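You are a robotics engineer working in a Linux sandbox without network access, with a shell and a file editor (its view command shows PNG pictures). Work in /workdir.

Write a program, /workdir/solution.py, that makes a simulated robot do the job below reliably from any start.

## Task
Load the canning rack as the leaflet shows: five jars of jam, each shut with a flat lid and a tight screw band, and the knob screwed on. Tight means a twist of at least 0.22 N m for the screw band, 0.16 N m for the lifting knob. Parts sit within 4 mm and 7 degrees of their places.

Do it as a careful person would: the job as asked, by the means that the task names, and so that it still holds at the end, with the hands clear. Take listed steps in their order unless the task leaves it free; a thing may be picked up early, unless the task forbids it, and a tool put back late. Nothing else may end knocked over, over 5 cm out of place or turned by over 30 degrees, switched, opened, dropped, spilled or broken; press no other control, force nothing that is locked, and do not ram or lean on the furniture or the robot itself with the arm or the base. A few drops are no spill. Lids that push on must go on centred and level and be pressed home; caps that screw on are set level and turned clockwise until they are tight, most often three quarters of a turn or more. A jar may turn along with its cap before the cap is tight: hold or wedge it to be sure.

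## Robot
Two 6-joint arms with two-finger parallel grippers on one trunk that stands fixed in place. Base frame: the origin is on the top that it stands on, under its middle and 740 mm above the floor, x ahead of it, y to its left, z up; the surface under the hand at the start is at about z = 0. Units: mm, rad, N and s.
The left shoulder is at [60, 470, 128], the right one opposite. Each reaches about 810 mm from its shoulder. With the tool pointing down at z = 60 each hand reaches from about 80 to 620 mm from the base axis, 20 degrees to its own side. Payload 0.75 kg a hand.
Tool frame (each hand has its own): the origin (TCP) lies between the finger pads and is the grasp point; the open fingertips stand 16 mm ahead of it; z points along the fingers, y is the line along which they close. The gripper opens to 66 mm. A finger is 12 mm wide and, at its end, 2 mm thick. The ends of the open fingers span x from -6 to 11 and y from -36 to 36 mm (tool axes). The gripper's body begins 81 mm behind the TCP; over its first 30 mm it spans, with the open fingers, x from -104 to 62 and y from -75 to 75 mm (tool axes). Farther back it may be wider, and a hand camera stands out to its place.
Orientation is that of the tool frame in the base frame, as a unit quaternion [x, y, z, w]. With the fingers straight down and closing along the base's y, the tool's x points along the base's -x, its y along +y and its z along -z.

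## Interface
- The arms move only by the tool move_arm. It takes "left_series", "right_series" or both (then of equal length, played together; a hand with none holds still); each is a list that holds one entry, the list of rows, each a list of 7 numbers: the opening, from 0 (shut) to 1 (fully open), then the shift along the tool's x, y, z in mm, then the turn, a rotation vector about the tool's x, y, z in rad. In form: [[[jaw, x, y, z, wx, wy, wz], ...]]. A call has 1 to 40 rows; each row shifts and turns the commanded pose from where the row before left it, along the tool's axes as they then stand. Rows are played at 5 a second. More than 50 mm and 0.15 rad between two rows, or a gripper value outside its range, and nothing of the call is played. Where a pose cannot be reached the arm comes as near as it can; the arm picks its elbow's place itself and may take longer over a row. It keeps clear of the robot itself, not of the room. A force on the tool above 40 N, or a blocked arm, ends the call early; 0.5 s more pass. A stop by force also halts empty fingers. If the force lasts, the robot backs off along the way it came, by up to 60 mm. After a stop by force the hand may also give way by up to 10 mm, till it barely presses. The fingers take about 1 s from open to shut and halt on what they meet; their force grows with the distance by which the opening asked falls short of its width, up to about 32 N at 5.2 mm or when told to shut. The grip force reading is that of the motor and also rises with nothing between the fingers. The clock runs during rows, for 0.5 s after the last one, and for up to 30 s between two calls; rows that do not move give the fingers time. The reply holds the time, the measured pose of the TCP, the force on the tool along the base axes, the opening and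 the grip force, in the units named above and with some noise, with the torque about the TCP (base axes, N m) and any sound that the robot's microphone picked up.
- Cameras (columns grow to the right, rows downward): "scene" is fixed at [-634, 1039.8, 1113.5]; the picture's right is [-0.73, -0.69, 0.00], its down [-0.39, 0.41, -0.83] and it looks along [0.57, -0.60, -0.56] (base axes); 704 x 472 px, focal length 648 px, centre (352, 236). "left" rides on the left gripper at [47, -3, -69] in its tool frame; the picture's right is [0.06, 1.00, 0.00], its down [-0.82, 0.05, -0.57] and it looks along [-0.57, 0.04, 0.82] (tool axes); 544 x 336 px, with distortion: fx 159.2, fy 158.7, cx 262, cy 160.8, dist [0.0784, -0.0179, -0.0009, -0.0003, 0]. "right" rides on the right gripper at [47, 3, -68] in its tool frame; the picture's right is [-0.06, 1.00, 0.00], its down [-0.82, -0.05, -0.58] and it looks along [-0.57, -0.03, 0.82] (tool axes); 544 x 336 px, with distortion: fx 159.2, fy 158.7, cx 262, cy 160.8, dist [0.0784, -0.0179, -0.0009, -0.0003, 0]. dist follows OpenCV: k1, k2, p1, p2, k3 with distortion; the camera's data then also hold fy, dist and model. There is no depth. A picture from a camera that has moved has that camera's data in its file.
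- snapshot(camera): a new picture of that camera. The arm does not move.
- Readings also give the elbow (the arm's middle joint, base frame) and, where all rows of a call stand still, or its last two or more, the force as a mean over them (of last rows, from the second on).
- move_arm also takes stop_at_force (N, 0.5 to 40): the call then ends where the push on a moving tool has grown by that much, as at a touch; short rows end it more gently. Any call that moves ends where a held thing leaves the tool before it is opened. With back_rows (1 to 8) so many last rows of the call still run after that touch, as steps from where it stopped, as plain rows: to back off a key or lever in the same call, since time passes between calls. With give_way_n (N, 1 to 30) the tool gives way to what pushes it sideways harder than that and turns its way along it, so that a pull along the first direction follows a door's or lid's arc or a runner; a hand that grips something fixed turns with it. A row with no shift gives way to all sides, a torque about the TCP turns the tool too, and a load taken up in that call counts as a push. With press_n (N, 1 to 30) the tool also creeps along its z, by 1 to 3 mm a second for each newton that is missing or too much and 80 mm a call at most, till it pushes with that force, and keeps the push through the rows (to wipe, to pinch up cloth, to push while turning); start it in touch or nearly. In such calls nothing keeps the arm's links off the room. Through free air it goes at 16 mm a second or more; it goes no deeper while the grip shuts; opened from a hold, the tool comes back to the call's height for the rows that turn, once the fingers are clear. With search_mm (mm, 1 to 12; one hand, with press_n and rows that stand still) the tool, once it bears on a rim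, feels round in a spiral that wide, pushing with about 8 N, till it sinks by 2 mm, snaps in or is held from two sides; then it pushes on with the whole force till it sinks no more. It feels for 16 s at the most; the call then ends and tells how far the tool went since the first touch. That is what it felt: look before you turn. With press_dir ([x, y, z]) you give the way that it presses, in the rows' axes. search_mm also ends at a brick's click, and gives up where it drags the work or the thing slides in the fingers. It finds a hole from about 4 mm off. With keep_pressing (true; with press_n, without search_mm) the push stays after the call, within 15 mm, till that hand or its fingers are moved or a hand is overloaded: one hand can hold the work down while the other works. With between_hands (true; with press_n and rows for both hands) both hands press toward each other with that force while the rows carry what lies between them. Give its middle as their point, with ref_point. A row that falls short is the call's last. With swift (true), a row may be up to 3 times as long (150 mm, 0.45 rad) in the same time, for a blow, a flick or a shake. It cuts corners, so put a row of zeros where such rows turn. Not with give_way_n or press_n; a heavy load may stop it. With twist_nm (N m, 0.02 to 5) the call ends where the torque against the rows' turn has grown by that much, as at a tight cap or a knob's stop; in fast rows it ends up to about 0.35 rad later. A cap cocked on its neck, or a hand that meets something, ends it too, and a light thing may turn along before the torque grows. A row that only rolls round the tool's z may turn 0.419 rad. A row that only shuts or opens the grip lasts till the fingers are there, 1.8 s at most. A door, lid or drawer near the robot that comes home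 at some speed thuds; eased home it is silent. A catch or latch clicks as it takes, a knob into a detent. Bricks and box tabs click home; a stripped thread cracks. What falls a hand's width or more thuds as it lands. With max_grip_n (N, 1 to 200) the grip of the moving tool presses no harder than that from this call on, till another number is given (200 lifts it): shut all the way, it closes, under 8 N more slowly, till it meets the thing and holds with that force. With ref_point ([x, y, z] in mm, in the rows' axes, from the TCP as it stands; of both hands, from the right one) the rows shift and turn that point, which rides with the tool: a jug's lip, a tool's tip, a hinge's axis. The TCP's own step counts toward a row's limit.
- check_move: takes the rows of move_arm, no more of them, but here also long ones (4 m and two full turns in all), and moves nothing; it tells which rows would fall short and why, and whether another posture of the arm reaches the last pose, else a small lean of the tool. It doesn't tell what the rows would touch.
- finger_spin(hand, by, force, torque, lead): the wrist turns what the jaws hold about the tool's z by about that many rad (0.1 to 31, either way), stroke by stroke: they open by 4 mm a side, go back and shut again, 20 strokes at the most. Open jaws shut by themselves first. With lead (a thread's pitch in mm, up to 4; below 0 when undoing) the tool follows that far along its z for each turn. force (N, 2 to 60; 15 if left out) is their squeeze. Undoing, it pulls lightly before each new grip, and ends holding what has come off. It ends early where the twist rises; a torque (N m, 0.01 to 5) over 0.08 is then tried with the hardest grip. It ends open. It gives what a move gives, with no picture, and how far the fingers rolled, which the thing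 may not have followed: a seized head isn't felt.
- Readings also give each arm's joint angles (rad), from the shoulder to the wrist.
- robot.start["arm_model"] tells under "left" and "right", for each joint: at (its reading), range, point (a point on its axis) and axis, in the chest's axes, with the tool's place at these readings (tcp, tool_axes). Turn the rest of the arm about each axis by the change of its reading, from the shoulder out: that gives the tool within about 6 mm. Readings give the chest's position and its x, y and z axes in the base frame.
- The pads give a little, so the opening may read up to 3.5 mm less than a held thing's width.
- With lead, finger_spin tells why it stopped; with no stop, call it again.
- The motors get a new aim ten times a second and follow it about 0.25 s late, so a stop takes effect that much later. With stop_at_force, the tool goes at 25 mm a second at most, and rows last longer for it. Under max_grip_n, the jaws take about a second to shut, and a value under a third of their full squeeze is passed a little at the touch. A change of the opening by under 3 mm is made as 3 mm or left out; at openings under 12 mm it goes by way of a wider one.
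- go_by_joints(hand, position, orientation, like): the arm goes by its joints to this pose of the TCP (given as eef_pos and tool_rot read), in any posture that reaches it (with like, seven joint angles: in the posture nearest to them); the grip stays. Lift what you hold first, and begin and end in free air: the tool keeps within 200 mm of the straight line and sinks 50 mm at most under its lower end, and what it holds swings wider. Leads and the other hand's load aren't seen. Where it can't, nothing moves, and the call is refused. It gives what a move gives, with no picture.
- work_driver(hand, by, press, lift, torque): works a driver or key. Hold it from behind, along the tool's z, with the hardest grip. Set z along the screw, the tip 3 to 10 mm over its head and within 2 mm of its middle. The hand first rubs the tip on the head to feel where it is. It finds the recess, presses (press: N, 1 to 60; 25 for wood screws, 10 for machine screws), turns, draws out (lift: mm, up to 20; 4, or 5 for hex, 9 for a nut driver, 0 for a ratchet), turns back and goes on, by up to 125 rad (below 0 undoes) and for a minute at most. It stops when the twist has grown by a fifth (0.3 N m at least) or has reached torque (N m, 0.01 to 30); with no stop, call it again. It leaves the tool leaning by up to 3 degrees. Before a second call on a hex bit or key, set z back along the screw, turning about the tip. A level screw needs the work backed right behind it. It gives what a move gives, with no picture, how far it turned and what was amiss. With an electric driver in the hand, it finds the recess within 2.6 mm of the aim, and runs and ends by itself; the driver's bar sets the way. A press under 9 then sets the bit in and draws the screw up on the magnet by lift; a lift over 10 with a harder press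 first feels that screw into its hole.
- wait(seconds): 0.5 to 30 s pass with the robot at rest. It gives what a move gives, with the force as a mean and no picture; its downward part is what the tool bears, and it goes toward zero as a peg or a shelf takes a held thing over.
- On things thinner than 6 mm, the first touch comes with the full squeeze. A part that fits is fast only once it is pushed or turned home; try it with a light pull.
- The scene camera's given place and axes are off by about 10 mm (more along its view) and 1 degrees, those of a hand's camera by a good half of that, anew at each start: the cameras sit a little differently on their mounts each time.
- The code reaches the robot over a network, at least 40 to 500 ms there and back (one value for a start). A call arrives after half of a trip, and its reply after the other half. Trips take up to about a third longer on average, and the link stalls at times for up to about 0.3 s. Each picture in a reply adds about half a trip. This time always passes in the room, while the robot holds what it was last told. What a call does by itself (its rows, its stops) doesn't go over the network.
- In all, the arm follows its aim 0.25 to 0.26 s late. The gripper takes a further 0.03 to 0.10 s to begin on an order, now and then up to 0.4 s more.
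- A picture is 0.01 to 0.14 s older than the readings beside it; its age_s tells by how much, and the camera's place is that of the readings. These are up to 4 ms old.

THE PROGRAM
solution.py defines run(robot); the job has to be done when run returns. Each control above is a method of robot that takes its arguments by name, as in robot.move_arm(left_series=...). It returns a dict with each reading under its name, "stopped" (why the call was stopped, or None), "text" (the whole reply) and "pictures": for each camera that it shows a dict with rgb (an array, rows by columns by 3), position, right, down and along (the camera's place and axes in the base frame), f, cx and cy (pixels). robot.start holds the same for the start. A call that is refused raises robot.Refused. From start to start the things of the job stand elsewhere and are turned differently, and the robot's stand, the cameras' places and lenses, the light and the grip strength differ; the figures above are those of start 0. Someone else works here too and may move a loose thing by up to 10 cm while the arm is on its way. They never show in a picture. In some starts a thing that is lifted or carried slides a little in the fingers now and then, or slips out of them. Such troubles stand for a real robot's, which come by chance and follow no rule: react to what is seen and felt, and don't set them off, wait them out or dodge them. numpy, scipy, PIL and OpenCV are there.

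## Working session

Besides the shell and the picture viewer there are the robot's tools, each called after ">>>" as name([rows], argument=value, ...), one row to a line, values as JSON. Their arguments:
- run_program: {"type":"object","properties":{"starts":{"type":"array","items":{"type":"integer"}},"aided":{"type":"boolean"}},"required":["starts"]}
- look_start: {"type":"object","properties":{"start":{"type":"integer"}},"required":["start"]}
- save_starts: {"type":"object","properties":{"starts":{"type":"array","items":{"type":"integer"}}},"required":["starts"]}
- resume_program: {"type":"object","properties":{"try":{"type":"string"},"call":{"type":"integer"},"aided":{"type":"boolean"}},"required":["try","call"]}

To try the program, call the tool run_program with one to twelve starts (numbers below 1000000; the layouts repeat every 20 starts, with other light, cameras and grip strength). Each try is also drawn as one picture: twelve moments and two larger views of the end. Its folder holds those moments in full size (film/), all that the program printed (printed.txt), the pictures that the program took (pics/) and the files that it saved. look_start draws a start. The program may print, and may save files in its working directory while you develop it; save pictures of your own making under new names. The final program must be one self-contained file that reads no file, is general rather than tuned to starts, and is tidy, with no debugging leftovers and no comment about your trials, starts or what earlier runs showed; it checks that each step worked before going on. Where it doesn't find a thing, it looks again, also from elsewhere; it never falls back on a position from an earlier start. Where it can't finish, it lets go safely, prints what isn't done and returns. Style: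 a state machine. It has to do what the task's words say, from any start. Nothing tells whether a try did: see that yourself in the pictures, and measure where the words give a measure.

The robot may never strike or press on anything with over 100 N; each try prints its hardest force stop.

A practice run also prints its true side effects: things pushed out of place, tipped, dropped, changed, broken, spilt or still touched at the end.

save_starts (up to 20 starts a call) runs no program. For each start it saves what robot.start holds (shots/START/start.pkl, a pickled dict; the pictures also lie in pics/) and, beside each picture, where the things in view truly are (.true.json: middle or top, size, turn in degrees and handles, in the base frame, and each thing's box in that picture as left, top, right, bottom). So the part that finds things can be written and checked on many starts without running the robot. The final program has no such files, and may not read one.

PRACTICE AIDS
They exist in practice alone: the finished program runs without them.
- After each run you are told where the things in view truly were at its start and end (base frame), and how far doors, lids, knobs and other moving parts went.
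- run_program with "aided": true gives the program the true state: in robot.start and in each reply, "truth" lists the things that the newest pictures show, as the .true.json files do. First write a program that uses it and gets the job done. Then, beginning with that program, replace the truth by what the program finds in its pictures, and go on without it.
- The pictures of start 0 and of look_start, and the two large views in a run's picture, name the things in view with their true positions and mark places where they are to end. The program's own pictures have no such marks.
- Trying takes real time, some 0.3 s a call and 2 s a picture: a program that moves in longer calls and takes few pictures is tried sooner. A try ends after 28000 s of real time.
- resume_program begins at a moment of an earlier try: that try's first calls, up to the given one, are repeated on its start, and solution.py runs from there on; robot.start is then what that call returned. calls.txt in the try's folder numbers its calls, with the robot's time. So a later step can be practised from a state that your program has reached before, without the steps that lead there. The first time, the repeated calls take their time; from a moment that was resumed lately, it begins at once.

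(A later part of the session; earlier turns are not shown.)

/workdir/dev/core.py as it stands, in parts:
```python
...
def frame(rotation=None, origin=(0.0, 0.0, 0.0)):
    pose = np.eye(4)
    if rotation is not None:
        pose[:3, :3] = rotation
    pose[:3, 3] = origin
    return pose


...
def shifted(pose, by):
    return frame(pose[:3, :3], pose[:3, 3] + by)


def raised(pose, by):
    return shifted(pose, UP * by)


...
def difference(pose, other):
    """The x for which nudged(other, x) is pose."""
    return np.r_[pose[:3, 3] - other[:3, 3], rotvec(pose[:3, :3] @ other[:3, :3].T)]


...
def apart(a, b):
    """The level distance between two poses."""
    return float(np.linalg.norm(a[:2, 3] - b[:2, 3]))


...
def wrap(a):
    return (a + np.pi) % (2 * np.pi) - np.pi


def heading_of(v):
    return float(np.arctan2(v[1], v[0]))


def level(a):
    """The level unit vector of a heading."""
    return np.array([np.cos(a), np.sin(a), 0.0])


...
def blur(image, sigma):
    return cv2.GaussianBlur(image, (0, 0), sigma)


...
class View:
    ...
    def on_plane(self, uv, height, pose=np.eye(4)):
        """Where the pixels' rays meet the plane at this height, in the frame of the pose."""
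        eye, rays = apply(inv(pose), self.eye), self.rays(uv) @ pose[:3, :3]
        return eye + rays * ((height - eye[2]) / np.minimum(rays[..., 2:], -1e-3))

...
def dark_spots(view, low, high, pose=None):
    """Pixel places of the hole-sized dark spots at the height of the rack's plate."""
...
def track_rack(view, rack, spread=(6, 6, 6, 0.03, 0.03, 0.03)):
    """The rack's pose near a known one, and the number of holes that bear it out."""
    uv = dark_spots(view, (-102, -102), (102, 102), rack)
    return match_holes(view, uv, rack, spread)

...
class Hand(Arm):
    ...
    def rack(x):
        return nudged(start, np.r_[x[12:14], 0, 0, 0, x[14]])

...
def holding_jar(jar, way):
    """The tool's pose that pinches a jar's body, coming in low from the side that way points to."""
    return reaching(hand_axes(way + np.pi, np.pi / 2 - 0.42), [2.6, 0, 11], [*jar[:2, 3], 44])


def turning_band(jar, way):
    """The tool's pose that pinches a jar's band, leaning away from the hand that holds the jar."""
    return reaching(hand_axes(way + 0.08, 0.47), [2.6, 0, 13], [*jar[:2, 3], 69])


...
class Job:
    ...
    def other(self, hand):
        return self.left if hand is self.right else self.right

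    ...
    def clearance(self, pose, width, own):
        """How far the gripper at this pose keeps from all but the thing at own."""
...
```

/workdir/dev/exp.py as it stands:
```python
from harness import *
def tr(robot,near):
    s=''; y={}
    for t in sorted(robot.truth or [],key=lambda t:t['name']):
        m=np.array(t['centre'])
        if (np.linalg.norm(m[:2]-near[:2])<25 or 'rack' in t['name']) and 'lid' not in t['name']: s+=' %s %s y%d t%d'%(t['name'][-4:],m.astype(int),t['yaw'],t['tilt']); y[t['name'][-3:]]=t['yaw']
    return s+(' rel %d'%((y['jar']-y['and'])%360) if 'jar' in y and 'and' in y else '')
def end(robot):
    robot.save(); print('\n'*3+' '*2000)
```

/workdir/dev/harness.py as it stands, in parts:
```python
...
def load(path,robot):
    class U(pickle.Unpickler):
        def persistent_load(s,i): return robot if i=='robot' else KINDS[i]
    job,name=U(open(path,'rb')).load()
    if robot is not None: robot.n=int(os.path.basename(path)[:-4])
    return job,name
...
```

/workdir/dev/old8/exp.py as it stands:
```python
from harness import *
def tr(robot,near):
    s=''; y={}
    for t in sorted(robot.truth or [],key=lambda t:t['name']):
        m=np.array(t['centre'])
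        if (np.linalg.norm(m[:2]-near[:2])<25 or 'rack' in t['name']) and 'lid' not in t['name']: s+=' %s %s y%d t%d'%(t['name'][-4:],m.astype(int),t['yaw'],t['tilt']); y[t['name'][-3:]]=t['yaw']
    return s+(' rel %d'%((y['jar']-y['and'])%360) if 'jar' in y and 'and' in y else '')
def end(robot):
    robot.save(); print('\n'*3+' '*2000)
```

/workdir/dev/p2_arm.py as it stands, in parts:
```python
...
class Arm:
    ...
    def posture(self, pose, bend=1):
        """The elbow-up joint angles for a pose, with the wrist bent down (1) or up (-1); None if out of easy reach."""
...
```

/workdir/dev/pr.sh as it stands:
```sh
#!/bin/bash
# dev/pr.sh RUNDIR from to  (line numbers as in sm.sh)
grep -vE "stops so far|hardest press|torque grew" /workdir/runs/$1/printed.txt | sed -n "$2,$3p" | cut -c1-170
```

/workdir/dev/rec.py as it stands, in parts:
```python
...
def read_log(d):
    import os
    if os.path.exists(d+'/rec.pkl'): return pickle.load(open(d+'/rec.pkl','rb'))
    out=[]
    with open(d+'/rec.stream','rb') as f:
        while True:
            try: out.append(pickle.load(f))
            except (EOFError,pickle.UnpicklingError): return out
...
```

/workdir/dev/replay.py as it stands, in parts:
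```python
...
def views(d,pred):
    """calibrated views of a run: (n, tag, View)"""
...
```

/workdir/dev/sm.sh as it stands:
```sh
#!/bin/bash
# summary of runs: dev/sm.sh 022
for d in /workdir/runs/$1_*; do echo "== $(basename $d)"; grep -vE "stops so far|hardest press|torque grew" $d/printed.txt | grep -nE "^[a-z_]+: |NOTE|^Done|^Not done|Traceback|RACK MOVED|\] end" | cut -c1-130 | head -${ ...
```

```bash
cd /workdir && for d in runs/01[7-9]_* runs/02*_*; do n=$(grep -c "" $d/printed.txt); s=$(grep -E "left the tool|slipped|shut to" $d/printed.txt | cut -c1-75 | head -5 | tr '\n' '|'); echo "$(basename $d) $s"; done; echo; dev/pr.sh 024_start122 160 180
```

```text
017_start1001 
017_start1005 
017_start62 
017_start63 
017_start67 pick: the right fingers shut to 48 mm on a thing of 55 mm|pick: the right fingers shut to 48 mm on a thing of 55 mm|pick: the right fingers shut to 48 mm on a thing of 55 mm|
017_start71 
017_start74 
018_start1001     raise Trouble(f"the {self.side} fingers shut to {self.width:.0f} mm on |core.Trouble: the right fingers shut to 0 mm on a thing of 32 mm|
019_start67 
020_start40 stand_up: the right fingers shut to 25 mm on a thing of 32 mm|stand_up: the right fingers shut to 25 mm on a thing of 32 mm|
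020_start67 
021_start40 
022_start100 
022_start107 
022_start111 
022_start112 
022_start114 
022_start119 
023_start112 
024_start121 
024_start122     NOTE 270 stopped in row 10 (left hand): the held thing left the tool; t|place: the left arm stopped on its way: stopped in row 10 (left hand): the |
024_start123 
024_start124     NOTE 71 stopped in row 3 (right hand): the held thing left the tool; th|place: the right arm stopped on its way: stopped in row 3 (right hand): the|    NOTE 291 stopped in row 2 (left hand): the held thing left the tool; th|place: the left arm stopped on its way: stopped in row 2 (left hand): the h|
024_start125 
024_start126 
024_start128     NOTE 874 stopped in row 11 (right hand): the held thing left the tool; |    stroke False 0.0 0.01 1.4887864356755942 [-16.99   6.72   0.35] stopped|screw_knob: the right fingers shut to 0 mm on a thing of 32 mm|
024_start129 
024_start130 
024_start133 pick: the lid slipped out of the fingers|screw_knob: the right fingers shut to 23 mm on a thing of 32 mm|
024_start135 
024_start136 

      inch [ 0.21 -0.32  0.91]
      down 1.5 [0.89 0.33 0.63] [-2.0, 5.1, 3.2]
[256] inspect lid 0 t=381
    placed [273.  -62.   77.7] [-1.11  2.02  1.56 -0.03 -0.  ] 0.68 1.00 jam 0.000
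[257] plan lid 0 t=381
[257] find lid 3 t=381
    guess [392.41 183.57  21.75] [-0.01  0.01  1.  ] 0.08 -0.9109143985140271
[259] pick lid 3 t=384
    near [391.4 183.9  20.3] [ 0.   -0.01  1.  ] 1.00 1.00 0.16
      inch [-0.53 -0.27 -1.71]
      inch [-0.19  0.36  0.14]
    at [ 0.83 -0.32  1.5 ] [ 0.   -0.01 -0.01]
    held [ 0.6  0.1 11.9] [-0.14  0.01 -0.99] 0.96 was [ 0.9  0.  11. ] [-0.16  0.01 -0.99] 48.8
[268] place lid 3 t=396
    NOTE 270 stopped in row 10 (left hand): the held thing left the tool; the commanded pose is now the measured one
place: the left arm stopped on its way: stopped in row 10 (left hand): the held thing left the tool; the commanded pose is now the measured one
    TROUBLE
[270] recover lid 3 t=401
[272] plan lid 3 t=402
[272] find lid 3 t=402
    guess [391.4  183.89  20.29] [ 0. -0.  1.] 0.08 -0.9118718542000401
```

```bash
cd /workdir && cat dev/p4_things.py
```

```text
# ---------------------------------------------------------------- jars, lids, bands and the knob

RADIAL = np.array([level(a) for a in np.linspace(0, 2 * np.pi, 72, endpoint=False)])
OPPONENT = np.array([[0.17, 1.0, 0.35], [0.17, -1.0, 0.35], [0.17, 0.0, -0.7]])
MAT_TOP = 8.0
FAR_SIDE = 540.0  # beyond it stand the leaflet, with its pictures of the things, and maybe a wall


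class Kind:
    """A round thing. Its pose has the origin in the middle of its top and z up its axis.

    Each ring of its outline is (radius, height, side, inner, tint). Side 1 is the arc toward the
    camera and -1 the far one; an inner ring is seen against what lies inside it; tint is 1 where the
    kind's colour is on the thing's own side of the ring and -1 where it is on the other.
    """

    def __init__(self, name, width, height, top, slant, colour, face, rings):
        self.name, self.width, self.height, self.top, self.slant = name, width, height, top, slant
        self.colour, self.face, self.rings = colour, face, np.array(rings, float)

    def outline(self, view, pose):
        """Points of the outline that the view shows, their pixels, the way into the thing and their tints."""
        eye = apply(inv(pose), view.eye)
        radius, height, side, inner, _ = self.rings.T[:, :, None]
        points = radius[..., None] * RADIAL + height[..., None] * UP
        sight = unit(eye - points)
        shown = (sight * RADIAL).sum(2) * side > 0.03
        for k in np.flatnonzero(inner):
            passing = points + sight * ((height[k] - height) / sight[..., 2])[..., None]
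            blocked = (inner > 0) & (np.hypot(passing[..., 0], passing[..., 1]) > radius[k] - 0.3)
            blocked[k] = False
            shown &= ~blocked
        ring, place = np.nonzero(shown)
        points, inward = points[shown], RADIAL[place] * (2 * inner[ring] - 1)
        uv = view.project(points, pose)
        normals = unit(view.project(points + np.cross(UP, inward), pose) - uv)[:, ::-1] * [1, -1]
        normals *= np.sign(((view.project(points + inward, pose) - uv) * normals).sum(1))[:, None]
        clear = view.shows(uv - 3 * normals) & view.shows(uv)
        return points[clear], uv[clear], normals[clear], self.rings[ring[clear], 4]


JAR = Kind("jar", 55, 66, 72, 0.17, "glossy jam", (0, 17), [(21.5, -8.9, -1, 1, -1), (20.9, 0, 1, 1, -1), (24.4, 0.2, -1, 0, 0)])
LID = Kind("lid", 50, 5, 19, 0.05, "steel", (0, 23), [(25.05, 0, -1, 0, 1), (25.1, -0.5, 1, 0, 1)])
BAND = Kind("band", 57, 15, 21, 0.15, "gold", (21, 28), [(28.6, -0.5, -1, 0, 1), (20.5, -0.5, 1, 1, 1), (28.1, -15.8, 1, 0, 1)])
KNOB = Kind("knob", 32, 26, 26, 0.05, "black", (0, 14), [(15.7, -2.2, -1, 0, 1), (15.7, -13.6, 1, 0, 1)])
LYING = 1.71  # the tilt of a knob that rests on the rim of its head
KNOB_PARTS = [np.vstack([radius * RADIAL[::3] + height * UP for radius, height in rings])
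              for rings in ([(13.5, 0), (15.5, -2), (15.5, -12), (8, -17)], [(8, -17), (8, -26)])]


def colour_edges(view, uv, normals, reach):
    """Where the colour first leaves the background's, along each normal; and whether it does so clearly."""
    for span, softness in ((reach, 12.0), (1.0, 1e3)):
        places, steps = across(uv, normals, span)
        colours = sample(view.rgb, places) @ OPPONENT
        gap = np.linalg.norm(colours - colours[:, :3].mean(1, keepdims=True), axis=2)
        offsets, rise = steepest(gap * softness / (gap + softness), steps, span)
        uv = uv + offsets[:, None] * normals
    return uv, rise > 3.0


def search_outline(kind, views, guess, spread):
    """The nudge of the guess, out of many random ones, that lays the outline on the strongest edges."""
    draws, middle, scatter = np.random.default_rng(0), np.zeros(6), np.diag(spread ** 2)
    for gap in (4.0, 3.0, 2.5, 2.0, 1.5):
        tries = draws.multivariate_normal(middle, scatter, 250)
        turns = Rotation.from_rotvec(tries[:, 3:]).as_matrix() @ guess[:3, :3]
        scores = -0.004 * ((tries / spread) ** 2).sum(1)
        for view in views:
            points, _, normals, tints = kind.outline(view, nudged(guess, middle))
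            uv = view.project(points @ turns.transpose(0, 2, 1) + (guess[:3, 3] + tries[:, :3])[:, None])
            within, without = uv + gap * normals, uv - gap * normals
            contrast = np.linalg.norm((sample(view.rgb, within) - sample(view.rgb, without)) @ OPPONENT, axis=2)
            colour = view.colours[kind.colour]
            marks = contrast / (contrast + 20) + 0.5 * tints * (sample(colour, within) - sample(colour, without))
            scores += marks.sum(1) / max(len(points), 20) / len(views)
        best = tries[np.argsort(-scores)[:20]]
        middle, scatter = best.mean(0), 1.5 * np.cov(best.T) + np.diag((0.04 * spread) ** 2)
    return middle


def fit_thing(kind, views, guess, spread, search=True):
    """The pose near the guess that fits the outline in these views, and the share of the outline that bears it out."""
    spread = np.r_[spread, 1e-6]
    x = search_outline(kind, views, guess, spread) if search else np.zeros(6)

    def misfit(x):
        pose = nudged(guess, x)
        return np.concatenate([((view.project(points, pose) - uv) * normals).sum(1) for view, points, uv, normals in edges])

    for reach in (3, 2, 1.5):
        edges, count = [], 0
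        for view in views:
            points, uv, normals, _ = kind.outline(view, nudged(guess, x))
            uv, clear = colour_edges(view, uv, normals, reach)
            edges.append((view, points[clear], uv[clear], normals[clear]))
            count += len(points)
        if count < 25:
            return guess, 0.0
        x = fit(misfit, x, spread, 0.25 * reach, 3)
    return nudged(guess, x), float((np.abs(misfit(x)) < 0.7).sum() / max(count, 45))


def fit_standing(kind, view, guess, spread, slant):
    """Fits a thing that may stand tilted. One view can feign a tilt, so an upright fit goes first if it is as good."""
    straight = fit_thing(kind, [view], upright(guess), [spread, spread, spread, 0.02, 0.02])
    tilted = fit_thing(kind, [view], guess, [spread, spread, spread, slant, slant])
    return tilted if tilted[1] > straight[1] + 0.04 and angle(tilted[0][:3, 2], UP) < 0.55 else straight


def dark_edges(view, middle):
    """Seen from above round a place: cells whose sum over a shape is the length of its outline that is dark within."""
    shade, seen, _ = view.plan(np.log(view.grey + 5), middle - 36, middle + 36, middle[2], 1.0)
    slopes = np.array(np.gradient(blur(shade, 1.2))) * seen
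    slopes /= np.linalg.norm(slopes, axis=0) + 0.03
    return np.gradient(slopes[0], axis=0) + np.gradient(slopes[1], axis=1)


def fit_knob(views, middle):
    """The pose of the knob near a place, whichever way up it rests, and the share of its outline that shows there."""
    patches = [(view.eye, dark_edges(view, middle)) for view in views]

    def pose_of(x):
        axes = rot(x[3] * np.cross(UP, level(x[4])))
        return frame(axes, middle + x[:3] + 10 * axes[:, 2])

    def match(x):
        shares, pose = [], pose_of(x)
        for eye, edges in patches:
            shape = np.zeros(edges.shape, np.uint8)
            for part in KNOB_PARTS:
                rays = apply(pose, part) - eye
                cells = (eye + rays * (middle[2] - eye[2]) / rays[:, 2:] - middle + 36)[:, 1::-1]
                cv2.fillConvexPoly(shape, cv2.convexHull((16 * cells).astype(np.int32)), 1, shift=4)
            shares.append(edges[shape > 0].sum() / (3.8 * np.sqrt(shape.sum() + 50)))
        return np.mean(shares)

    draws, fits = np.random.default_rng(0), []
    for tilt, way in [(0, 0), (np.pi, 0), *product((1.1, LYING), np.arange(0, 6, np.pi / 4))]:
        x, spread = np.array([0, 0, 0, tilt, way]), np.array([5, 5, 4 * (len(views) > 1), 0, 0.4])
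        for width in np.geomspace(1, 0.1, 4 if len(views) == 1 else 24):
            x = max([x, *(x + width * spread * draws.normal(size=(30, 5)))], key=match)
        fits.append((pose_of(x), match(x) - 0.01 * tilt))
    return max(fits, key=lambda f: f[1])


def resting_knob(place, tilt, way):
    """The pose of the knob at rest on a place, with its top tilted toward a heading."""
    axes = rot(tilt * np.cross(UP, level(way)))
    return frame(axes, place - (np.vstack(KNOB_PARTS) @ axes[2]).min() * UP)


def disc(inside, outside, cell):
    steps = np.arange(-np.ceil(outside / cell), np.ceil(outside / cell) + 1) * cell
    radii = np.hypot(*np.meshgrid(steps, steps))
    kernel = ((radii >= inside) & (radii <= outside)).astype(np.float32)
    return kernel / kernel.sum()


def likely_places(kind, view, low, high, height):
    """Places at this height where a patch of the kind's colour and size shows, the best first."""
    colour, seen, points = view.plan(view.colours[kind.colour], np.subtract(low, 40), np.add(high, 40), height, 2.0)
    seen = (seen & (np.linalg.norm((points - view.eye)[..., :2], axis=2) < 1.7 * (view.eye[2] - height))).astype(np.float32)

    def share(inside, outside):
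        kernel = disc(inside, outside, 2.0)
        shown = cv2.filter2D(seen, -1, kernel, borderType=cv2.BORDER_CONSTANT)
        return cv2.filter2D(colour * seen, -1, kernel, borderType=cv2.BORDER_CONSTANT) / (shown + 0.02), shown

    inside, outside = kind.face
    score, shown = share(inside, outside)
    score = score - 0.8 * share(outside + 5, outside + 10)[0] - (share(0, inside - 7)[0] if inside else 0)
    score = blur(np.where(shown > 0.7, score, 0), 1.0)
    peaks = (score == ndimage.maximum_filter(score, 11)) & (score > 0.3)
    places = points[peaks][np.argsort(-score[peaks])]
    return [p for p in places if (p[:2] > low).all() and (p[:2] < high).all()][:12]


def share_of(view, colour, pose, radii):
    """How much of these circles round the pose's origin has the colour, of what the view shows of them."""
    uv = view.project(RADIAL * np.reshape(radii, (-1, 1, 1)), pose).reshape(-1, 2)
    shown = view.shows(uv)
    return float(sample(view.colours[colour], uv)[shown].sum() / max(shown.sum(), 1))


def face_share(kind, view, pose):
    inside, outside = kind.face
    return share_of(view, kind.colour, pose, np.linspace(inside + 1.5, outside - 3, 3))


def is_there(kind, view, pose, quality):
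    """Tells whether a fit bears a thing out. Glare may take the colour of its face."""
    return quality > 0.85 or (quality > 0.6 and face_share(kind, view, pose) > 0.3)


def find_things(kind, view, low, high):
    """The things of a kind that the view shows standing in a stretch of the table: (pose, quality) each."""
    found = []
    for place in likely_places(kind, view, low, high, kind.top):
        if any(np.linalg.norm(pose[:3, 3] - place) < 0.6 * kind.width for pose, _ in found):
            continue
        if kind is KNOB:
            pose, quality = fit_knob([view], place - 6 * UP)
            pose = frame(origin=[*apply(pose, -7 * UP)[:2], kind.top])
        else:
            pose, quality = fit_standing(kind, view, frame(origin=place), 4, kind.slant)
        if quality < 0.6 or abs(pose[2, 3] - kind.top) > 14 or (kind is not KNOB and face_share(kind, view, pose) < 0.4):
            continue
        table = share_of(view, "table", frame(origin=pose[:3, 3]), kind.width / 2 + np.array([10, 18]))
        if table > (0.8 if pose[0, 3] > FAR_SIDE else 0.35) or (kind is KNOB and quality > 0.68 and pose[0, 3] < FAR_SIDE):
            found.append((pose, quality))
    return found
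```

```bash
cd /workdir && grep -E "spot|down \[|offsets|hands \(" runs/024_start130/printed.txt | grep -v "down -\|down [0-9]" | cut -c1-170; dev/pr.sh 024_start130 368 378; echo; grep -hE "^    spot" runs/024_*/printed.txt runs/022_*/printed.txt | tr '\n' ' '; echo; for d in runs/024_* runs/022_*; do echo -n "$(basename $d): "; grep -E "hands \(" $d/printed.txt | sed -E 's/.*float64\(([-0-9.]{1,5})[0-9]*\), .(.).*float64\(([-0-9.]{1,4}).*/\1\2\3/' | tr '\n' ' '; echo; done
```

```text
    offsets [ 1.45  0.24 -0.18 -3.23  0.99 -2.35  0.01  0.13 -0.08 -0.66  2.21  1.39] 10 [388.29 -55.77   0.  ]
    spot [208. -36.   0.] 117.04699910719626
    down [ 0.52  0.    0.2   0.   -0.01  0.  ] -0.41085197112479577
    hands (np.float64(7.820456713471161), 'right', np.float64(-1.5999999999999996))
      twist 0.30 0.26
      twist 0.46 0.33
      twist 0.45 0.48
      twist 0.52 0.49
[581] plan band 4 t=880
[581] tighten band 0 t=880
tighten: the hands have no room at a jar
    TROUBLE
[581] recover band 0 t=880
[584] plan band 0 t=884
[584] tighten band 0 t=884

    spot [208. -36.   0.] 128.0     spot [208. -36.   0.] 124.4025723206719     spot [208. -36.   0.] 136.3084736911099     spot [208. -36.   0.] 128.2653499585917     spot [208. -36.   0.] 119.01260437449471     spot [208. -36.   0.] 114.49017425089369     spot [208. -36.   0.] 120.74767078498864     spot [208. -38.   0.] 113.718951806636     spot [208. -36.   0.] 117.04699910719626     spot [208. -36.   0.] 113.87712676389407     spot [208. -36.   0.] 122.2620137246234     spot [208. -36.   0.] 123.36936410632909     spot [208. -36.   0.] 116.36150566231085     spot [208. -44.   0.] 114.43775600735974     spot [208. -36.   0.] 144.69277798148738     spot [208. -36.   0.] 118.06777714516353     spot [208. -48.   0.]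 114.0     spot [206. -46.   0.] 113.43720729989786 
024_start121: 9.747r-1.0 7.006r-0.9 8.592r-2.2 5.524l1.4 10.12l1.49 
024_start122: 
024_start123: 10.05r-1.1 8.243r-1.0 7.131r-2.3 7.248l1.49 9.171l1.49 
024_start124: 10.05r-1.1 10.05r-1.1 10.05r-1.1 8.987r-1.0 4.450r-2.3 10.31l1.29 8.819l1.49 
024_start125: 7.980r-1.0 6.539r-0.9 8.617r-2.2 2.616l1.59 8.604l1.49 
024_start126: 10.04r-1.1 9.408r-0.9 8.234r-2.3 5.200l0.89 7.017l1.49 
024_start128: 9.721r-1.0 6.637r-0.9 5.037r-2.2 3.180l1.49 8.933l1.49 
024_start129: 8.414r-1.0 6.577r-0.9 8.557r-2.2 8.557r-2.2 2.638l1.59 8.984l1.49 
024_start130: 7.820r-1.5 
024_start133: 10.02r-1.1 7.411r-1.0 8.031r-2.3 7.877l1.49 8.900l1.49 
024_start135: 9.804r-1.1 6.620r-0.9 6.387r-2.2 9.718l1.29 8.120l1.49 
024_start136: 10.05r-1.1 8.366r-0.9 7.550r-2.2 10.64l1.4 9.114l1.49 
022_start100: 10.05r-1.1 9.367r-0.9 7.637r-2.2 3.168l1.59 9.951l1.49 
022_start107: 10.03r-1.1 2.458r-1.1 8.048r-2.3 6.597l1.29 9.219l1.49 
022_start111: 8.886r-1.0 6.556r-0.9 8.616r-2.2 10.66l1.4 10.93l1.49 
022_start112: 10.01r-1.1 6.883r-1.0 6.906r-2.2 6.893l1.19 8.120l1.49 
022_start114: 10.03r-1.1 9.129r-0.9 8.306r-2.2 3.516l1.59 6.620l1.99 
022_start119: 9.736r-1.0 6.887r-0.9 8.513r-2.2 8.472r-2.2 2.685l1.19 8.036l1.49 
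```

```bash
cd /workdir && cat > /tmp/a.py <<'E'
import sys; sys.path.insert(0,'/workdir/dev')
from exp import *
import glob
fs=sorted(glob.glob('/workdir/runs/024_start130/ck/*.pkl'))
job,name=load(fs[-3],None)
print(fs[-3],name,[s.stage for s in job.slots],job.rack[:3,3],np.degrees(heading_of(job.rack[:3,0])))
print({k.name:[(p[:3,3].round(),q) for p,q in v] for k,v in job.loose.items()},[p[:3,3].round() for p in job.taken[LID]])
for s in job.slots:
    jar=job.rim(s,job.right); outward=heading_of(jar[:3,3]-job.rack[:3,3]); print('slot',jar[:3,3],'out %.2f'%outward,s.stage)
    if s.stage==TIGHT: continue
    for holder,sign in ((job.left,1),(job.right,-1)):
        for way in sign*np.arange(0.4,2.7,0.1):
            if abs(wrap(way-outward))>1.3: continue
            hold,turn,turner=holding_jar(jar,way),turning_band(jar,way),job.other(holder)
            back=shifted(hold,25*level(way))
            ps=[holder.posture(p,-1) for p in (hold,back,raised(back,110))]
            if s is job.slot: print(holder.side,'%.1f'%way,['-' if q is None else '%.2f'%q[4] for q in ps],[turner.posture(raised(turn,up)) is not None for up in (0,65)],np.array([job.clearance(p,66,jar) for p in (hold,back,turn)]))
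E
python3 /tmp/a.py
```

```text
/workdir/runs/024_start130/ck/596.pkl recover [4, 4, 4, 4, 5] [208.86 -35.98  -0.  ] -113.59778248156297
{'jar': [(array([ 315., -215.,   72.]), np.float64(0.42925653540181663))], 'lid': [], 'band': [], 'knob': []} [array([281., 111.,  22.]), array([365., 107.,  22.]), array([285., 192.,  21.]), array([369., 188.,  22.]), array([449., 103.,  21.])]
slot [272.7  -66.13  72.  ] out -0.44 4
left 0.4 ['-', '-', '-'] [True, True] [-45.92 -68.95   3.39]
left 0.5 ['-1.65', '-', '-'] [True, True] [-39.05 -60.99   2.55]
left 0.6 ['-1.52', '-1.57', '-1.68'] [True, True] [-30.   -50.63   2.55]
left 0.7 ['-1.41', '-1.45', '-1.55'] [True, True] [-18.84 -37.96   5.9 ]
left 0.8 ['-1.30', '-1.34', '-1.43'] [True, True] [-17.86 -23.12   9.21]
right -0.4 ['-1.70', '-', '-'] [True, True] [-45.92 -68.95   6.83]
right -0.5 ['-1.61', '-1.66', '-'] [True, True] [-39.05 -60.99   7.75]
right -0.6 ['-1.53', '-1.57', '-1.70'] [True, True] [-30.   -50.63   6.83]
right -0.7 ['-1.44', '-1.49', '-1.61'] [True, True] [-18.84 -37.96   6.83]
right -0.8 ['-1.36', '-1.40', '-1.52'] [True, True] [ -5.7  -23.12   6.83]
right -0.9 ['-1.28', '-1.32', '-1.43'] [True, True] [ 0.39 -6.58  6.83]
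right -1.0 ['-1.20', '-1.24', '-1.34'] [True, True] [-0.19 -4.72  7.25]
right -1.1 ['-1.13', '-1.17', '-1.25'] [True, True] [-0.19 -9.16 10.1 ]
right -1.2 ['-1.06', '-1.10', '-1.15'] [True, True] [ -0.19 -12.68  10.68]
right -1.3 ['-0.99', '-1.03', '-1.05'] [True, True] [ -1.24 -11.67  10.04]
right -1.4 ['-0.93', '-0.97', '-0.95'] [True, True] [ -5.81 -13.06   5.88]
right -1.5 ['-0.87', '-0.91', '-0.84'] [True, True] [-10.52  -7.4    2.55]
right -1.6 ['-0.82', '-0.86', '-0.72'] [True, True] [-15.82  -8.06   2.55]
right -1.7 ['-0.77', '-0.82', '-0.60'] [True, True] [-21.38 -13.81   5.1 ]
slot [253.37  12.8   72.  ] out 0.83 4
slot [172.85  22.84  72.  ] out 2.12 4
slot [138.51 -53.06  72.  ] out -2.90 4
slot [ 200.95 -106.01   72.  ] out -1.68 5
```

```bash
cd /workdir && cat > /tmp/a.py <<'E'
import sys; sys.path.insert(0,'/workdir/dev')
from exp import *
import glob,pickle
from collections import Counter
L=pickle.load(open('/workdir/dev/layouts.pkl','rb'))
print(type(L), len(L))
for k in (L if isinstance(L,dict) else range(len(L))):
    v=L[k]
    if isinstance(v,dict): print(k,{a:len(b) for a,b in v.items()})
    else: print(k,Counter(t['name'] for t in v))
for d in sorted(glob.glob('/workdir/runs/02[24]_*')):
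    fs=sorted(glob.glob(d+'/ck/*.pkl')); job,name=load(fs[-1],None)
    print(d[-3:],{k.name:[(p[:3,3].round().tolist(),round(float(q),2),round(min([apart(p,t) for t in job.taken[k]]+[999]))) for p,q in v] for k,v in job.loose.items() if v})
E
python3 /tmp/a.py | cut -c1-220
```

```text
<class 'dict'> 20
0 Counter({'canning jar': 5, 'flat lid': 5, 'screw band': 5, 'canning rack': 1})
1 Counter({'canning jar': 5, 'flat lid': 5, 'screw band': 5, 'canning rack': 1, 'lifting knob': 1})
2 Counter({'canning jar': 5, 'flat lid': 5, 'screw band': 5, 'canning rack': 1})
3 Counter({'canning jar': 5, 'flat lid': 5, 'screw band': 5, 'canning rack': 1})
4 Counter({'canning jar': 5, 'flat lid': 5, 'screw band': 5, 'canning rack': 1})
5 Counter({'canning jar': 5, 'flat lid': 5, 'screw band': 5, 'canning rack': 1, 'lifting knob': 1})
6 Counter({'canning jar': 5, 'flat lid': 5, 'screw band': 5, 'canning rack': 1, 'lifting knob': 1})
7 Counter({'canning jar': 5, 'flat lid': 5, 'screw band': 5, 'canning rack': 1})
8 Counter({'canning jar': 5, 'flat lid': 5, 'screw band': 5, 'canning rack': 1})
9 Counter({'canning jar': 5, 'flat lid': 5, 'screw band': 5, 'canning rack': 1, 'lifting knob': 1})
10 Counter({'canning jar': 5, 'flat lid': 5, 'screw band': 5, 'canning rack': 1, 'lifting knob': 1})
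11 Counter({'canning jar': 5, 'flat lid': 5, 'screw band': 5, 'canning rack': 1, 'lifting knob': 1, 'lid board': 1})
12 Counter({'canning jar': 5, 'flat lid': 5, 'screw band': 5, 'canning rack': 1})
13 Counter({'canning jar': 5, 'flat lid': 5, 'screw band': 5, 'canning rack': 1, 'lifting knob': 1})
14 Counter({'canning jar': 5, 'flat lid': 5, 'screw band': 5, 'canning rack': 1})
15 Counter({'canning jar': 5, 'flat lid': 5, 'screw band': 5, 'canning rack': 1})
16 Counter({'canning jar': 5, 'flat lid': 5, 'screw band': 5, 'canning rack': 1, 'lifting knob': 1})
17 Counter({'canning jar': 5, 'flat lid': 5, 'screw band': 5, 'canning rack': 1, 'lifting knob': 1})
18 Counter({'canning jar': 5, 'flat lid': 5, 'screw band': 5, 'canning rack': 1, 'lifting knob': 1})
19 Counter({'canning jar': 5, 'flat lid': 5, 'screw band': 5, 'canning rack': 1})
100 {}
107 {'jar': [([393.0, -214.0, 72.0], 0.41, 50)], 'knob': [([320.0, -98.0, 26.0], 0.39, 999), ([264.0, -142.0, 26.0], 0.41, 999), ([466.0, -290.0, 26.0], 0.57, 999)]}
111 {}
112 {'knob': [([614.0, -294.0, 26.0], 0.47, 999), ([520.0, -336.0, 26.0], 0.52, 999)]}
114 {}
119 {'jar': [([310.0, -342.0, 73.0], 0.36, 63)], 'knob': [([192.0, -456.0, 26.0], 0.38, 279)]}
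121 {'jar': [([392.0, -223.0, 72.0], 0.37, 57)]}
122 {'jar': [([433.0, -259.0, 75.0], 0.38, 57)], 'band': [([389.0, 267.0, 20.0], 0.81, 999), ([307.0, 262.0, 20.0], 0.81, 999), ([385.0, 349.0, 19.0], 0.81, 999), ([506.0, 253.0, 19.0], 0.77, 999), ([300.0, 347.0, 23.0],
123 {}
124 {}
125 {}
126 {'lid': [([533.0, 94.0, 24.0], 0.42, 88)]}
128 {}
129 {'jar': [([273.0, -293.0, 73.0], 0.42, 50)]}
130 {'jar': [([315.0, -215.0, 72.0], 0.43, 48)]}
133 {}
135 {}
136 {}
```

```bash
cd /workdir && echo "--124"; dev/pr.sh 024_start124 30 48; echo ...; dev/pr.sh 024_start124 328 342; echo ...;  dev/pr.sh 024_start124 424 431; echo ...; dev/pr.sh 024_start124 494 502; grep -E "^Done|^Not|\] end" runs/024_start124/printed.txt
```

```text
--124
[75] pick jar 1 t=110
    near [ 184.5 -195.8   68.9] [-0.24  0.01  0.97] 0.96 1.00 0.0
      inch [ 0.11  0.38 -0.17]
    at [-0.37  0.43  0.46] [ 0.01  0.   -0.01]
    held [  3.    0.4 -14.4] [ 0.01  0.01 -1.  ] 0.91 was [  2.7   0.  -13.6] [-0.  0. -1.] 53.5
[84] place jar 1 t=120
    held [  2.8   0.5 -14.1] [ 0.01  0.01 -1.  ] 0.88 was [  3.    0.4 -14.4] [ 0.01  0.01 -1.  ] 53.5
    rack 86 71 [ 0.47  0.81  0.62 -0.   -0.    0.  ]
      inch [ 0.72 -1.12 -1.77]
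      inch [-1.14  0.74 -0.04]
      inch [ 0.98 -0.26  0.4 ]
      inch [0.82 0.91 1.3 ]
      down 16.0 [-1.48  0.12 14.05] [-3.4, -9.5, -1.6]
      down 7.0 [-0.36 -0.66  5.14] [-4.3, -9.7, -1.9]
      down -2.0 [0.32 0.6  0.4 ] [-5.8, -14.7, 2.1]
[97] inspect jar 1 t=139
    placed [253.1  16.2  73.8] [ 0.2  -0.13  1.75 -0.03  0.03] 0.94 1.00 jam 0.731
[98] plan jar 1 t=139
[98] find jar 2 t=139
...
      inch [ 0.2   0.91 -3.71]
      down 5.5 [-0.13 -1.06  7.34] [-2.6, 6.7, 1.0]
      down 2.0 [-0.38 -0.53  4.56] [0.6, -1.7, 3.7]
    held [-0.2  0.1  4.9] [-0.24 -0.   -0.97] 0.96 was [-0.3  0.   4.8] [-0.25 -0.01 -0.97] 55.2
      inch [ 0.55 -0.21 -1.33]
      inch [-1.34  1.09 -1.33]
      inch [ 0.87 -0.08 -1.6 ]
      inch [-0.7   0.06 -0.7 ]
      down 5.5 [ 1.61 -0.9   8.12] [-2.5, 7.0, 4.4]
    held [-0.2  0.1  4.9] [-0.24 -0.   -0.97] 0.93 was [-0.2  0.1  4.9] [-0.24 -0.   -0.97] 55.2
place: the band doesn't go into its place
    TROUBLE
[473] recover band 0 t=623
      inch [-0.15  0.46 -0.4 ]
      inch [0.28 0.3  0.2 ]
...
    guess [228.59 455.1   16.3 ] [-0.02  0.2   0.98] -0.08 -0.08874333480050908
[582] pick band 2 t=781
    near [226.6 448.   20.8] [0.03 0.25 0.97] 0.86 1.00 0.0
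    near [226.6 447.7  20.7] [-0.    0.23  0.97] 0.89 1.00 0.0
pick: the left arm stopped on its way: it fell short
    TROUBLE
[587] recover band 2 t=786
[591] plan band 2 t=791
...
    after [171.   23.6  75.8] [ 0.47 -0.99 -5.77  0.01  0.01] 0.93
[728] plan band 2 t=1029
[728] tighten band 4 t=1029
    hands (np.float64(10.057071110153466), 'right', np.float64(-1.1999999999999997))
tighten: it found no way there; nothing moved
    TROUBLE
[729] recover band 4 t=1034
[731] plan band 4 t=1035
[731] tighten band 4 t=1035
Done: five jars are shut tight in the rack, and the knob is screwed on.
[928] end [5, 5, 5, 5, 5] 5
```

```bash
cd /workdir && dev/pr.sh 024_start124 286 327 | grep -v inch | cut -c1-130; echo ...; dev/pr.sh 024_start124 343 372 | grep -v inch | cut -c1-130; grep -n "placed" runs/024_start124/printed.txt | sed -n 6,10p | cut -c1-130
```

```text
      down 5.5 [1.27 0.81 3.54] [-4.2, 16.3, -2.1]
      down 2.0 [0.58 0.79 0.78] [-3.4, 13.9, -0.7]
      down -1.5 [ 0.59 -0.06  0.83] [-1.6, 4.9, 5.5]
[412] inspect band 4 t=549
    placed [ 199.8 -106.2   81.7] [-0.41  0.42  0.18  0.    0.01] 0.81 0.74 jam 0.000
[413] plan band 4 t=549
[413] find band 0 t=549
    guess [322.95 322.88  21.56] [ 0.01 -0.    1.  ] 0.24 -0.510409882631342
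[415] pick band 0 t=554
    near [321.6 324.   23.2] [ 0.   -0.01  1.  ] 0.91 1.00 0.24
    at [-0.78  0.63 -0.48] [-0.01 -0.    0.02]
    held [-0.3  0.   4.8] [-0.25 -0.01 -0.97] 0.95 was [0.5 0.  4.9] [-0.25 -0.01 -0.97] 55.2
[426] place band 0 t=567
    held [-0.2  0.1  4.9] [-0.24 -0.   -0.97] 0.90 was [-0.3  0.   4.8] [-0.25 -0.01 -0.97] 55.2
    rack 23 37 [-0.26 -0.64  0.05 -0.    0.    0.  ]
      down 5.5 [ 1.29 -1.06  7.75] [-0.2, -0.2, 3.4]
    held [-0.2  0.1  4.8] [-0.24 -0.   -0.97] 0.95 was [-0.3  0.   4.8] [-0.25 -0.01 -0.97] 55.2
      down 5.5 [ 0.37 -1.69  7.51] [0.1, 0.1, 3.7]
      down 2.0 [ 0.21 -1.58  5.46] [0.5, -1.2, 4.0]
    held [-0.1  0.1  4.8] [-0.24 -0.   -0.97] 0.89 was [-0.3  0.   4.8] [-0.25 -0.01 -0.97] 55.2
      down 5.5 [0.21 0.13 8.07] [0.7, -1.4, 4.0]
    held [-0.2  0.1  4.9] [-0.24 -0.   -0.97] 0.95 was [-0.3  0.   4.8] [-0.25 -0.01 -0.97] 55.2
      down 5.5 [ 0.11 -0.76  7.22] [-2.8, 3.8, 3.4]
      down 2.0 [ 0.28 -0.46  6.83] [-4.1, 10.7, 3.6]
    held [-0.2  0.1  4.8] [-0.24 -0.   -0.97] 0.95 was [-0.3  0.   4.8] [-0.25 -0.01 -0.97] 55.2
...
      down 3.2 [-1.87  0.    2.07] [-2.0, -0.4, 2.7]
      down -1.5 [ 0.58 -1.17  0.17] [-6.8, 3.3, 10.7]
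[484] inspect band 0 t=641
    placed [270.  -60.7  80.4] [-0.67  5.03 -1.67  0.14  0.02] 0.48 0.00 jam 0.000
    badly [270.2 -60.7  79.6] [-0.47  5.   -2.48  0.15 -0.06] 0.42 0.00
    placed [266.8 -60.3  80.1] [-3.82  5.47 -1.94  0.11 -0.02] 0.49 0.00 jam 0.000
    badly [267.6 -60.8  80.1] [-3.01  4.92 -1.95  0.12  0.05] 0.46 0.00
    placed [272.3 -60.8  80.9] [ 1.69  4.92 -1.23  0.11 -0.02] 0.39 0.00 jam 0.000
    badly [274.7 -58.4  85.8] [ 4.1   7.32  3.75  0.27 -0.12] 0.47 0.00
[494] plan band 0 t=657
[494] find band 0 t=657
    guess [321.6  324.03  23.15] [ 0. -0.  1.] 0.32 -0.5092434508914463
[496] pick band 0 t=663
    near [322.1 323.4  23.4] [ 0.   -0.01  1.  ] 0.94 1.00 0.32
    at [-0.43  0.38  0.53] [-0.01 -0.    0.03]
    held [-1.4 -0.1  5.7] [-0.31 -0.03 -0.95] 0.76 was [-1.3  0.   6.1] [-0.32 -0.01 -0.95] 55.7
[507] place band 0 t=676
    held [-1.4 -0.3  6.1] [-0.32 -0.02 -0.95] 0.87 was [-1.4 -0.1  5.7] [-0.31 -0.03 -0.95] 55.7
    rack 35 59 [-0.9  -0.52  0.2   0.    0.    0.  ]
      down 5.5 [-0.31 -0.38  6.73] [-1.4, 2.5, 2.4]
      down 2.0 [-0.42 -0.07  1.07] [-3.8, 10.6, 0.1]
      down -1.5 [-0.2  -0.3   0.14] [-2.5, 3.4, 4.6]
161:    placed [ 202.7 -108.8   76.6] [ 2.5  -2.15  2.07 -0.02 -0.01] 0.76 1.00 jam 0.000
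179:    placed [270.  -63.8  76.8] [-0.66  1.92  1.7  -0.03 -0.01] 0.72 1.00 jam 0.000
215:    placed [138.7 -51.5  75.6] [ 0.85 -0.76  0.27 -0.01 -0.  ] 0.52 0.98 jam 0.000
233:    placed [252.8  16.5  76.1] [ 0.21  0.75  1.2  -0.01 -0.  ] 0.68 1.00 jam 0.000
251:    placed [170.2  26.3  75.5] [-0.82  2.    0.48 -0.02 -0.  ] 0.60 0.98 jam 0.000
```

```bash
cd /workdir && echo "--133"; dev/pr.sh 024_start133 466 492 | grep -v inch | cut -c1-130; echo "--136"; dev/pr.sh 024_start136 231 241 | grep -v inch | cut -c1-130;  echo "--125"; dev/pr.sh 024_start125 71 82 | grep -v inch | cut -c1-130; dev/pr.sh 024_start125 120 142 | grep -v inch | cut -c1-130
```

```text
--133
      down -2.0 [-0.43 -0.87 -0.7 ] [-2.1, -8.2, 5.9]
    thread -1.0666333914523705 [ 1.28 -1.18 -0.93] -0.006640581906713531 30.4
[750] plan knob  t=1156
[750] screw_knob knob  t=1156
    rack 42 59 [-0.22 -1.3  -0.7   0.    0.    0.  ]
    stroke True 30.4 0.08 2.575989062742185 [ 1.12 -3.16 -0.64] None
    stroke True 30.1 0.05 2.5691763901498588 [-3.6   4.41 -1.06] None
    stroke True 30.4 0.03 2.5711075135179016 [ 1.58 -2.91 -0.67] None
    stroke True 30.7 0.05 2.5708601052110365 [-2.12  3.07 -0.92] None
    stroke True 30.4 0.08 2.574120736794593 [ 2.29 -2.43 -0.77] None
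    stroke True 30.4 0.09 2.5673068608285288 [-1.01 -0.93 -1.  ] None
screw_knob: the right fingers shut to 23 mm on a thing of 32 mm
    TROUBLE
[790] recover knob  t=1258
[794] plan knob  t=1263
[794] screw_knob knob  t=1263
    rack 0 60 [0. 0. 0. 0. 0. 0.]
    RACK MOVED [-3.    8.79  0.    0.    0.   -0.12]
      twist -0.27 -0.27
      twist -0.06 -0.06
      twist 0.10 0.10
      twist 0.14 0.14
      twist 0.30 0.30
      twist 0.29 0.29
      twist 0.33 0.33
    knob 37.96971490286725 True
--136
    held [-0.9 -0.   5.1] [-0.32 -0.01 -0.95] 0.91 was [-0.8  0.   5.4] [-0.32 -0.01 -0.95] 55.3
[342] place band 2 t=588
    held [-1.  -0.   5.5] [-0.32 -0.01 -0.95] 0.91 was [-0.9 -0.   5.1] [-0.32 -0.01 -0.95] 55.3
    rack 13 15 [-0.06  0.9  -0.52  0.   -0.   -0.  ]
place: the rack doesn't show
    TROUBLE
[345] recover band 2 t=594
--125
[131] pick jar 0 t=216
    near [ 219.3 -375.8   71.1] [-0.14 -0.01  0.99] 0.94 1.00 0.0
    near [ 218.3 -375.9   70.8] [-0.21 -0.06  0.98] 0.94 0.99 0.0
    near [ 218.6 -375.8   70.8] [-0.22 -0.08  0.97] 0.94 1.00 0.0
pick: the right arm can't reach [ 216. -376.   95.]
    TROUBLE
[137] recover jar 0 t=222
[141] plan jar 0 t=228
[141] find jar 0 t=228
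    guess [ 354.05 -360.     73.31] [-0.01  0.01  1.  ] 0.08 0.358158417747771
[143] pick jar 0 t=231
    near [ 355.1 -359.6   74.2] [ 0.   -0.02  1.  ] 0.98 1.00 0.0
[194] plan jar 3 t=313
[194] find jar 4 t=313
    guess [ 216.33 -373.95   73.22] [-0.21 -0.05  0.98] -0.24 0.5511084772305603
[198] pick jar 4 t=323
pick: the right arm can't reach [ 217. -374.  117.]
    TROUBLE
[198] recover jar 4 t=323
[200] plan jar 4 t=327
[200] find jar 4 t=327
    guess [ 215.84 -373.17   75.42] [-0.22 -0.06  0.97] -0.24 0.35614370832763576
[204] pick jar 4 t=334
    near [ 217.7 -375.5   70.4] [-0.22  0.    0.98] 0.97 0.99 0.32
    near [ 217.5 -376.    70.1] [-0.2  -0.    0.98] 0.93 0.97 0.32
pick: the right arm can't reach [ 212. -374.   94.]
    TROUBLE
[208] recover jar 4 t=342
[212] plan jar 4 t=348
[212] find jar 4 t=348
    guess [ 216.31 -373.47   74.86] [-0.22 -0.06  0.97] -0.24 0.35340059733934903
[216] pick jar 4 t=357
    near [ 218.6 -375.3   70.8] [-0.22 -0.02  0.97] 1.00 0.93 0.32
    near [ 218.5 -375.4   71.3] [-0.22 -0.02  0.97] 0.94 1.00 0.32
```

```bash
cd /workdir && cat > /tmp/a.py <<'E'
import sys; sys.path.insert(0,'/workdir/dev')
from rec import *
for d,a,b,s in (('122',264,270,'left'),('124',66,71,'right'),('124',286,291,'left')):
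  print(d)
  for n,k,r in read_log('/workdir/runs/024_start'+d)[1:]:
    if a<=k['n']<=b and 'time' in r and n!='snapshot':
        x=k.get(s+'_series')
        print(k['n'],k['tag'],len(x[0]) if x else '',k.get('max_grip_n',''),'t%.1f'%r['time'],r[s+'_eef_pos'],r[s+'_width'],r[s+'_finger_force'],(r['stopped'] or '')[:20],[l for l in r['text'].splitlines() if 'sound' in l or 'thud' in l])
E
python3 /tmp/a.py; grep -n -B12 -A12 "lid slipped" runs/024_start133/printed.txt | grep -v "stops so\|hardest" | grep -v inch | cut -c1-120; dev/pr.sh 024_start124 18 31 | grep -v inch | cut -c1-120
```

```text
122
264 pick 3  t390.9 [385.3, 193.7, 37.2] 65.9 0.0  []
265 pick 3  t392.1 [386.2, 193.1, 34.2] 65.9 0.0  []
266 pick 3 12 t394.6 [385.1, 194.2, 32.0] 48.8 10.3  []
267 pick 6  t396.4 [387.3, 195.1, 82.1] 48.8 9.6  []
269 place 2  t397.6 [387.7, 196.0, 135.5] 48.8 9.9  []
270 place 14  t400.6 [196.8, -12.4, 136.1] 30.0 0.1 stopped in row 10 (l []
124
66 pick 3  t99.3 [193.8, -204.2, 59.8] 66.0 0.1  []
67 pick 3  t100.5 [195.2, -202.3, 57.9] 66.0 0.1  []
68 pick 3 200 t102.1 [195.5, -202.4, 57.7] 54.0 28.5  []
69 pick 6  t103.8 [193.6, -204.6, 106.5] 54.0 27.6  []
71 place 3  t105.7 [192.6, -204.7, 172.1] 0.0 19.3 stopped in row 3 (ri []
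124
286 pick 3  t392.7 [246.3, 152.5, 34.1] 65.8 0.1  []
287 pick 3  t394.0 [244.9, 152.7, 31.8] 65.8 0.0  []
288 pick 3 12 t396.1 [244.2, 153.9, 30.7] 48.7 10.2  []
289 pick 6  t397.9 [247.7, 154.7, 80.8] 48.7 10.4  []
291 place 2  t400.5 [248.5, 156.2, 135.2] 10.3 0.0 stopped in row 2 (le []
146-      down 1.5 [ 0.27 -1.67  3.76] [-2.9, 9.8, -0.7]
147-[240] inspect lid 4 t=348
148-    placed [ 203.7 -114.3   75.5] [ 3.56 -9.08 -0.01  0.01 -0.01] 0.73 0.98 jam 0.062
149-    badly [ 203.5 -110.5   77.9] [ 3.42 -5.29  2.35 -0.13  0.05] 0.82 0.99
150-[241] pick lid 4 t=348
151-    near [ 202.9 -111.8   77. ] [-0.03  0.1   0.99] 0.83 0.83 0.32
152-    near [ 202.9 -111.8   76.3] [-0.01  0.13  0.99] 0.89 0.96 0.32
157-    at [ 0.36  0.24 -0.13] [-0.01  0.01  0.01]
158:pick: the lid slipped out of the fingers
159-    TROUBLE
160-[254] recover lid 4 t=368
161-[256] inspect lid 4 t=370
162-    placed [ 200.3 -104.3   75.4] [ 0.18  0.93 -0.13 -0.02  0.01] 0.78 0.93 jam 0.000
163-[257] plan lid 4 t=370
164-[257] find lid 0 t=370
165-    guess [298.69 101.43  23.5 ] [-0.02  0.01  1.  ] 0.24 -0.9961130728675662
166-[259] pick lid 0 t=373
167-    near [299.6  99.3  21.4] [0.02 0.02 1.  ] 0.87 1.00 0.24
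169-    at [-0.19 -0.09  0.42] [-0.   -0.   -0.01]
170-    held [ 2.4 -0.5 11.8] [-0.22 -0.02 -0.97] 0.87 was [ 1.6  0.  11.1] [-0.24  0.   -0.97] 49.0
    at [0.22 1.09 0.1 ] [ 0.01 -0.   -0.  ]
    held [  3.4  -0.1 -14.3] [ 0.01 -0.   -1.  ] 0.87 was [  3.4   0.  -14.3] [-0.01 -0.   -1.  ] 54.0
[70] place jar 1 t=104
    NOTE 71 stopped in row 3 (right hand): the held thing left the tool; the commanded pose is now the measured one
place: the right arm stopped on its way: stopped in row 3 (right hand): the held thing left the tool; the commanded pose
    TROUBLE
[71] recover jar 1 t=106
[73] plan jar 1 t=107
[73] find jar 1 t=107
    guess [ 186.66 -192.01   69.54] [-0.3   0.02  0.95] 0.0 0.743139641443912
[75] pick jar 1 t=110
    near [ 184.5 -195.8   68.9] [-0.24  0.01  0.97] 0.96 1.00 0.0
```

```bash
cd /workdir
cat > /tmp/hough.py <<'E'
import sys; sys.path.insert(0,'/workdir/dev')
from replay import *
import time
def vote_rack(view, near, reach=110.0, cell=1.5):
    uv = dark_spots(view, near - reach - PLATE_RADIUS, near + reach + PLATE_RADIUS)
    spots = view.on_plane(uv, PLATE_TOP)[:, :2] - (near - reach)
    size, peaks = int(2 * reach / cell), []
    for turn in np.radians(np.arange(0, 360, 1.0)):
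        cells = np.floor((spots[:, None] - (HOLES @ rot(UP * turn).T)[:, :2]) / cell).astype(int).reshape(-1, 2)
        cells = cells[((cells >= 0) & (cells < size)).all(1)]
        votes = blur(np.bincount(cells @ [size, 1], minlength=size * size).reshape(size, size).astype(np.float32), 0.8)
        peaks.append((votes.max(), turn, np.unravel_index(votes.argmax(), votes.shape)))
    racks = [frame(rot(UP * turn), [*(near - reach + cell * (np.array(place) + 0.5)), 0]) for _, turn, place in sorted(peaks, reverse=True)[:8]]
    return sorted((track_rack(view, rack, (4, 4, 1.5, 0.006, 0.006, 0.03)) for rack in racks), key=lambda f: -f[1]), len(uv)
for d in sys.argv[1:]:
    job,V=views(d,lambda k:k['tag'] in ('screw_knob','run_down','place') and k['n']>480)
    for v in V[::3]+V[-2:]:
        t=time.time(); fits,n=vote_rack(v,job.rack[:2,3]+[30,-40]); t=time.time()-t
        r,c=fits[0]; sp=len(dark_spots(v,(-65,-65),(65,65),r))
        others=[c2 for r2,c2 in fits if apart(r2,r)>3 or abs(difference(r2,r)[5])>.05]
        print(d[-3:],v.n,v.tag[:5],v.side[0],'n',n,'count',c,'/',sp,'2nd',max(others+[0]),difference(r,job.rack)[[0,1,5]],'%.1fs'%t)
E
python3 /tmp/hough.py 024_start128 024_start136 2>&1 | cut -c1-110
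```

```text
128 502 place l n 188 count 31 / 65 2nd 24 [-0.73  0.61 -0.03] 0.5s
128 556 run_d r n 188 count 57 / 73 2nd 40 [-1.3   0.17 -0.03] 0.4s
128 581 run_d r n 173 count 56 / 84 2nd 38 [-1.67  1.82 -0.03] 0.4s
128 623 run_d r n 173 count 56 / 79 2nd 40 [-1.17 -1.74 -0.02] 0.4s
128 823 place r n 183 count 51 / 93 2nd 39 [-0.38 -0.25 -0.01] 0.4s
128 883 screw r n 190 count 54 / 90 2nd 34 [ 6.65  5.19 -0.09] 0.5s
128 890 screw r n 179 count 54 / 88 2nd 34 [ 6.57  5.51 -0.09] 0.4s
128 897 screw r n 190 count 54 / 91 2nd 34 [ 6.65  5.22 -0.09] 0.5s
128 904 screw r n 171 count 52 / 86 2nd 34 [ 6.54  5.56 -0.09] 0.4s
128 911 screw r n 183 count 54 / 90 2nd 35 [ 6.58  5.41 -0.09] 0.5s
128 918 screw r n 184 count 53 / 94 2nd 34 [ 6.65  5.24 -0.09] 0.5s
128 925 screw r n 177 count 53 / 87 2nd 34 [ 6.25  5.63 -0.09] 0.5s
128 925 screw r n 177 count 53 / 87 2nd 34 [ 6.25  5.63 -0.09] 0.5s
128 927 screw r n 154 count 52 / 92 2nd 36 [ 6.5   5.76 -0.09] 0.4s
136 501 place l n 196 count 42 / 88 2nd 33 [ 1.08  3.08 -0.01] 0.5s
136 556 run_d r n 162 count 54 / 70 2nd 39 [ 0.7   1.26 -0.01] 0.4s
136 582 run_d r n 131 count 51 / 66 2nd 36 [-0.78  2.83 -0.01] 0.3s
136 620 run_d r n 159 count 53 / 74 2nd 38 [ 0.02  1.43 -0.01] 0.4s
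136 780 place r n 152 count 50 / 83 2nd 37 [0.09 2.91 0.  ] 0.4s
136 780 place r n 152 count 50 / 83 2nd 37 [0.09 2.91 0.  ] 0.4s
136 791 screw r n 140 count 50 / 77 2nd 28 [ 0.01  0.   -0.  ] 0.4s
```

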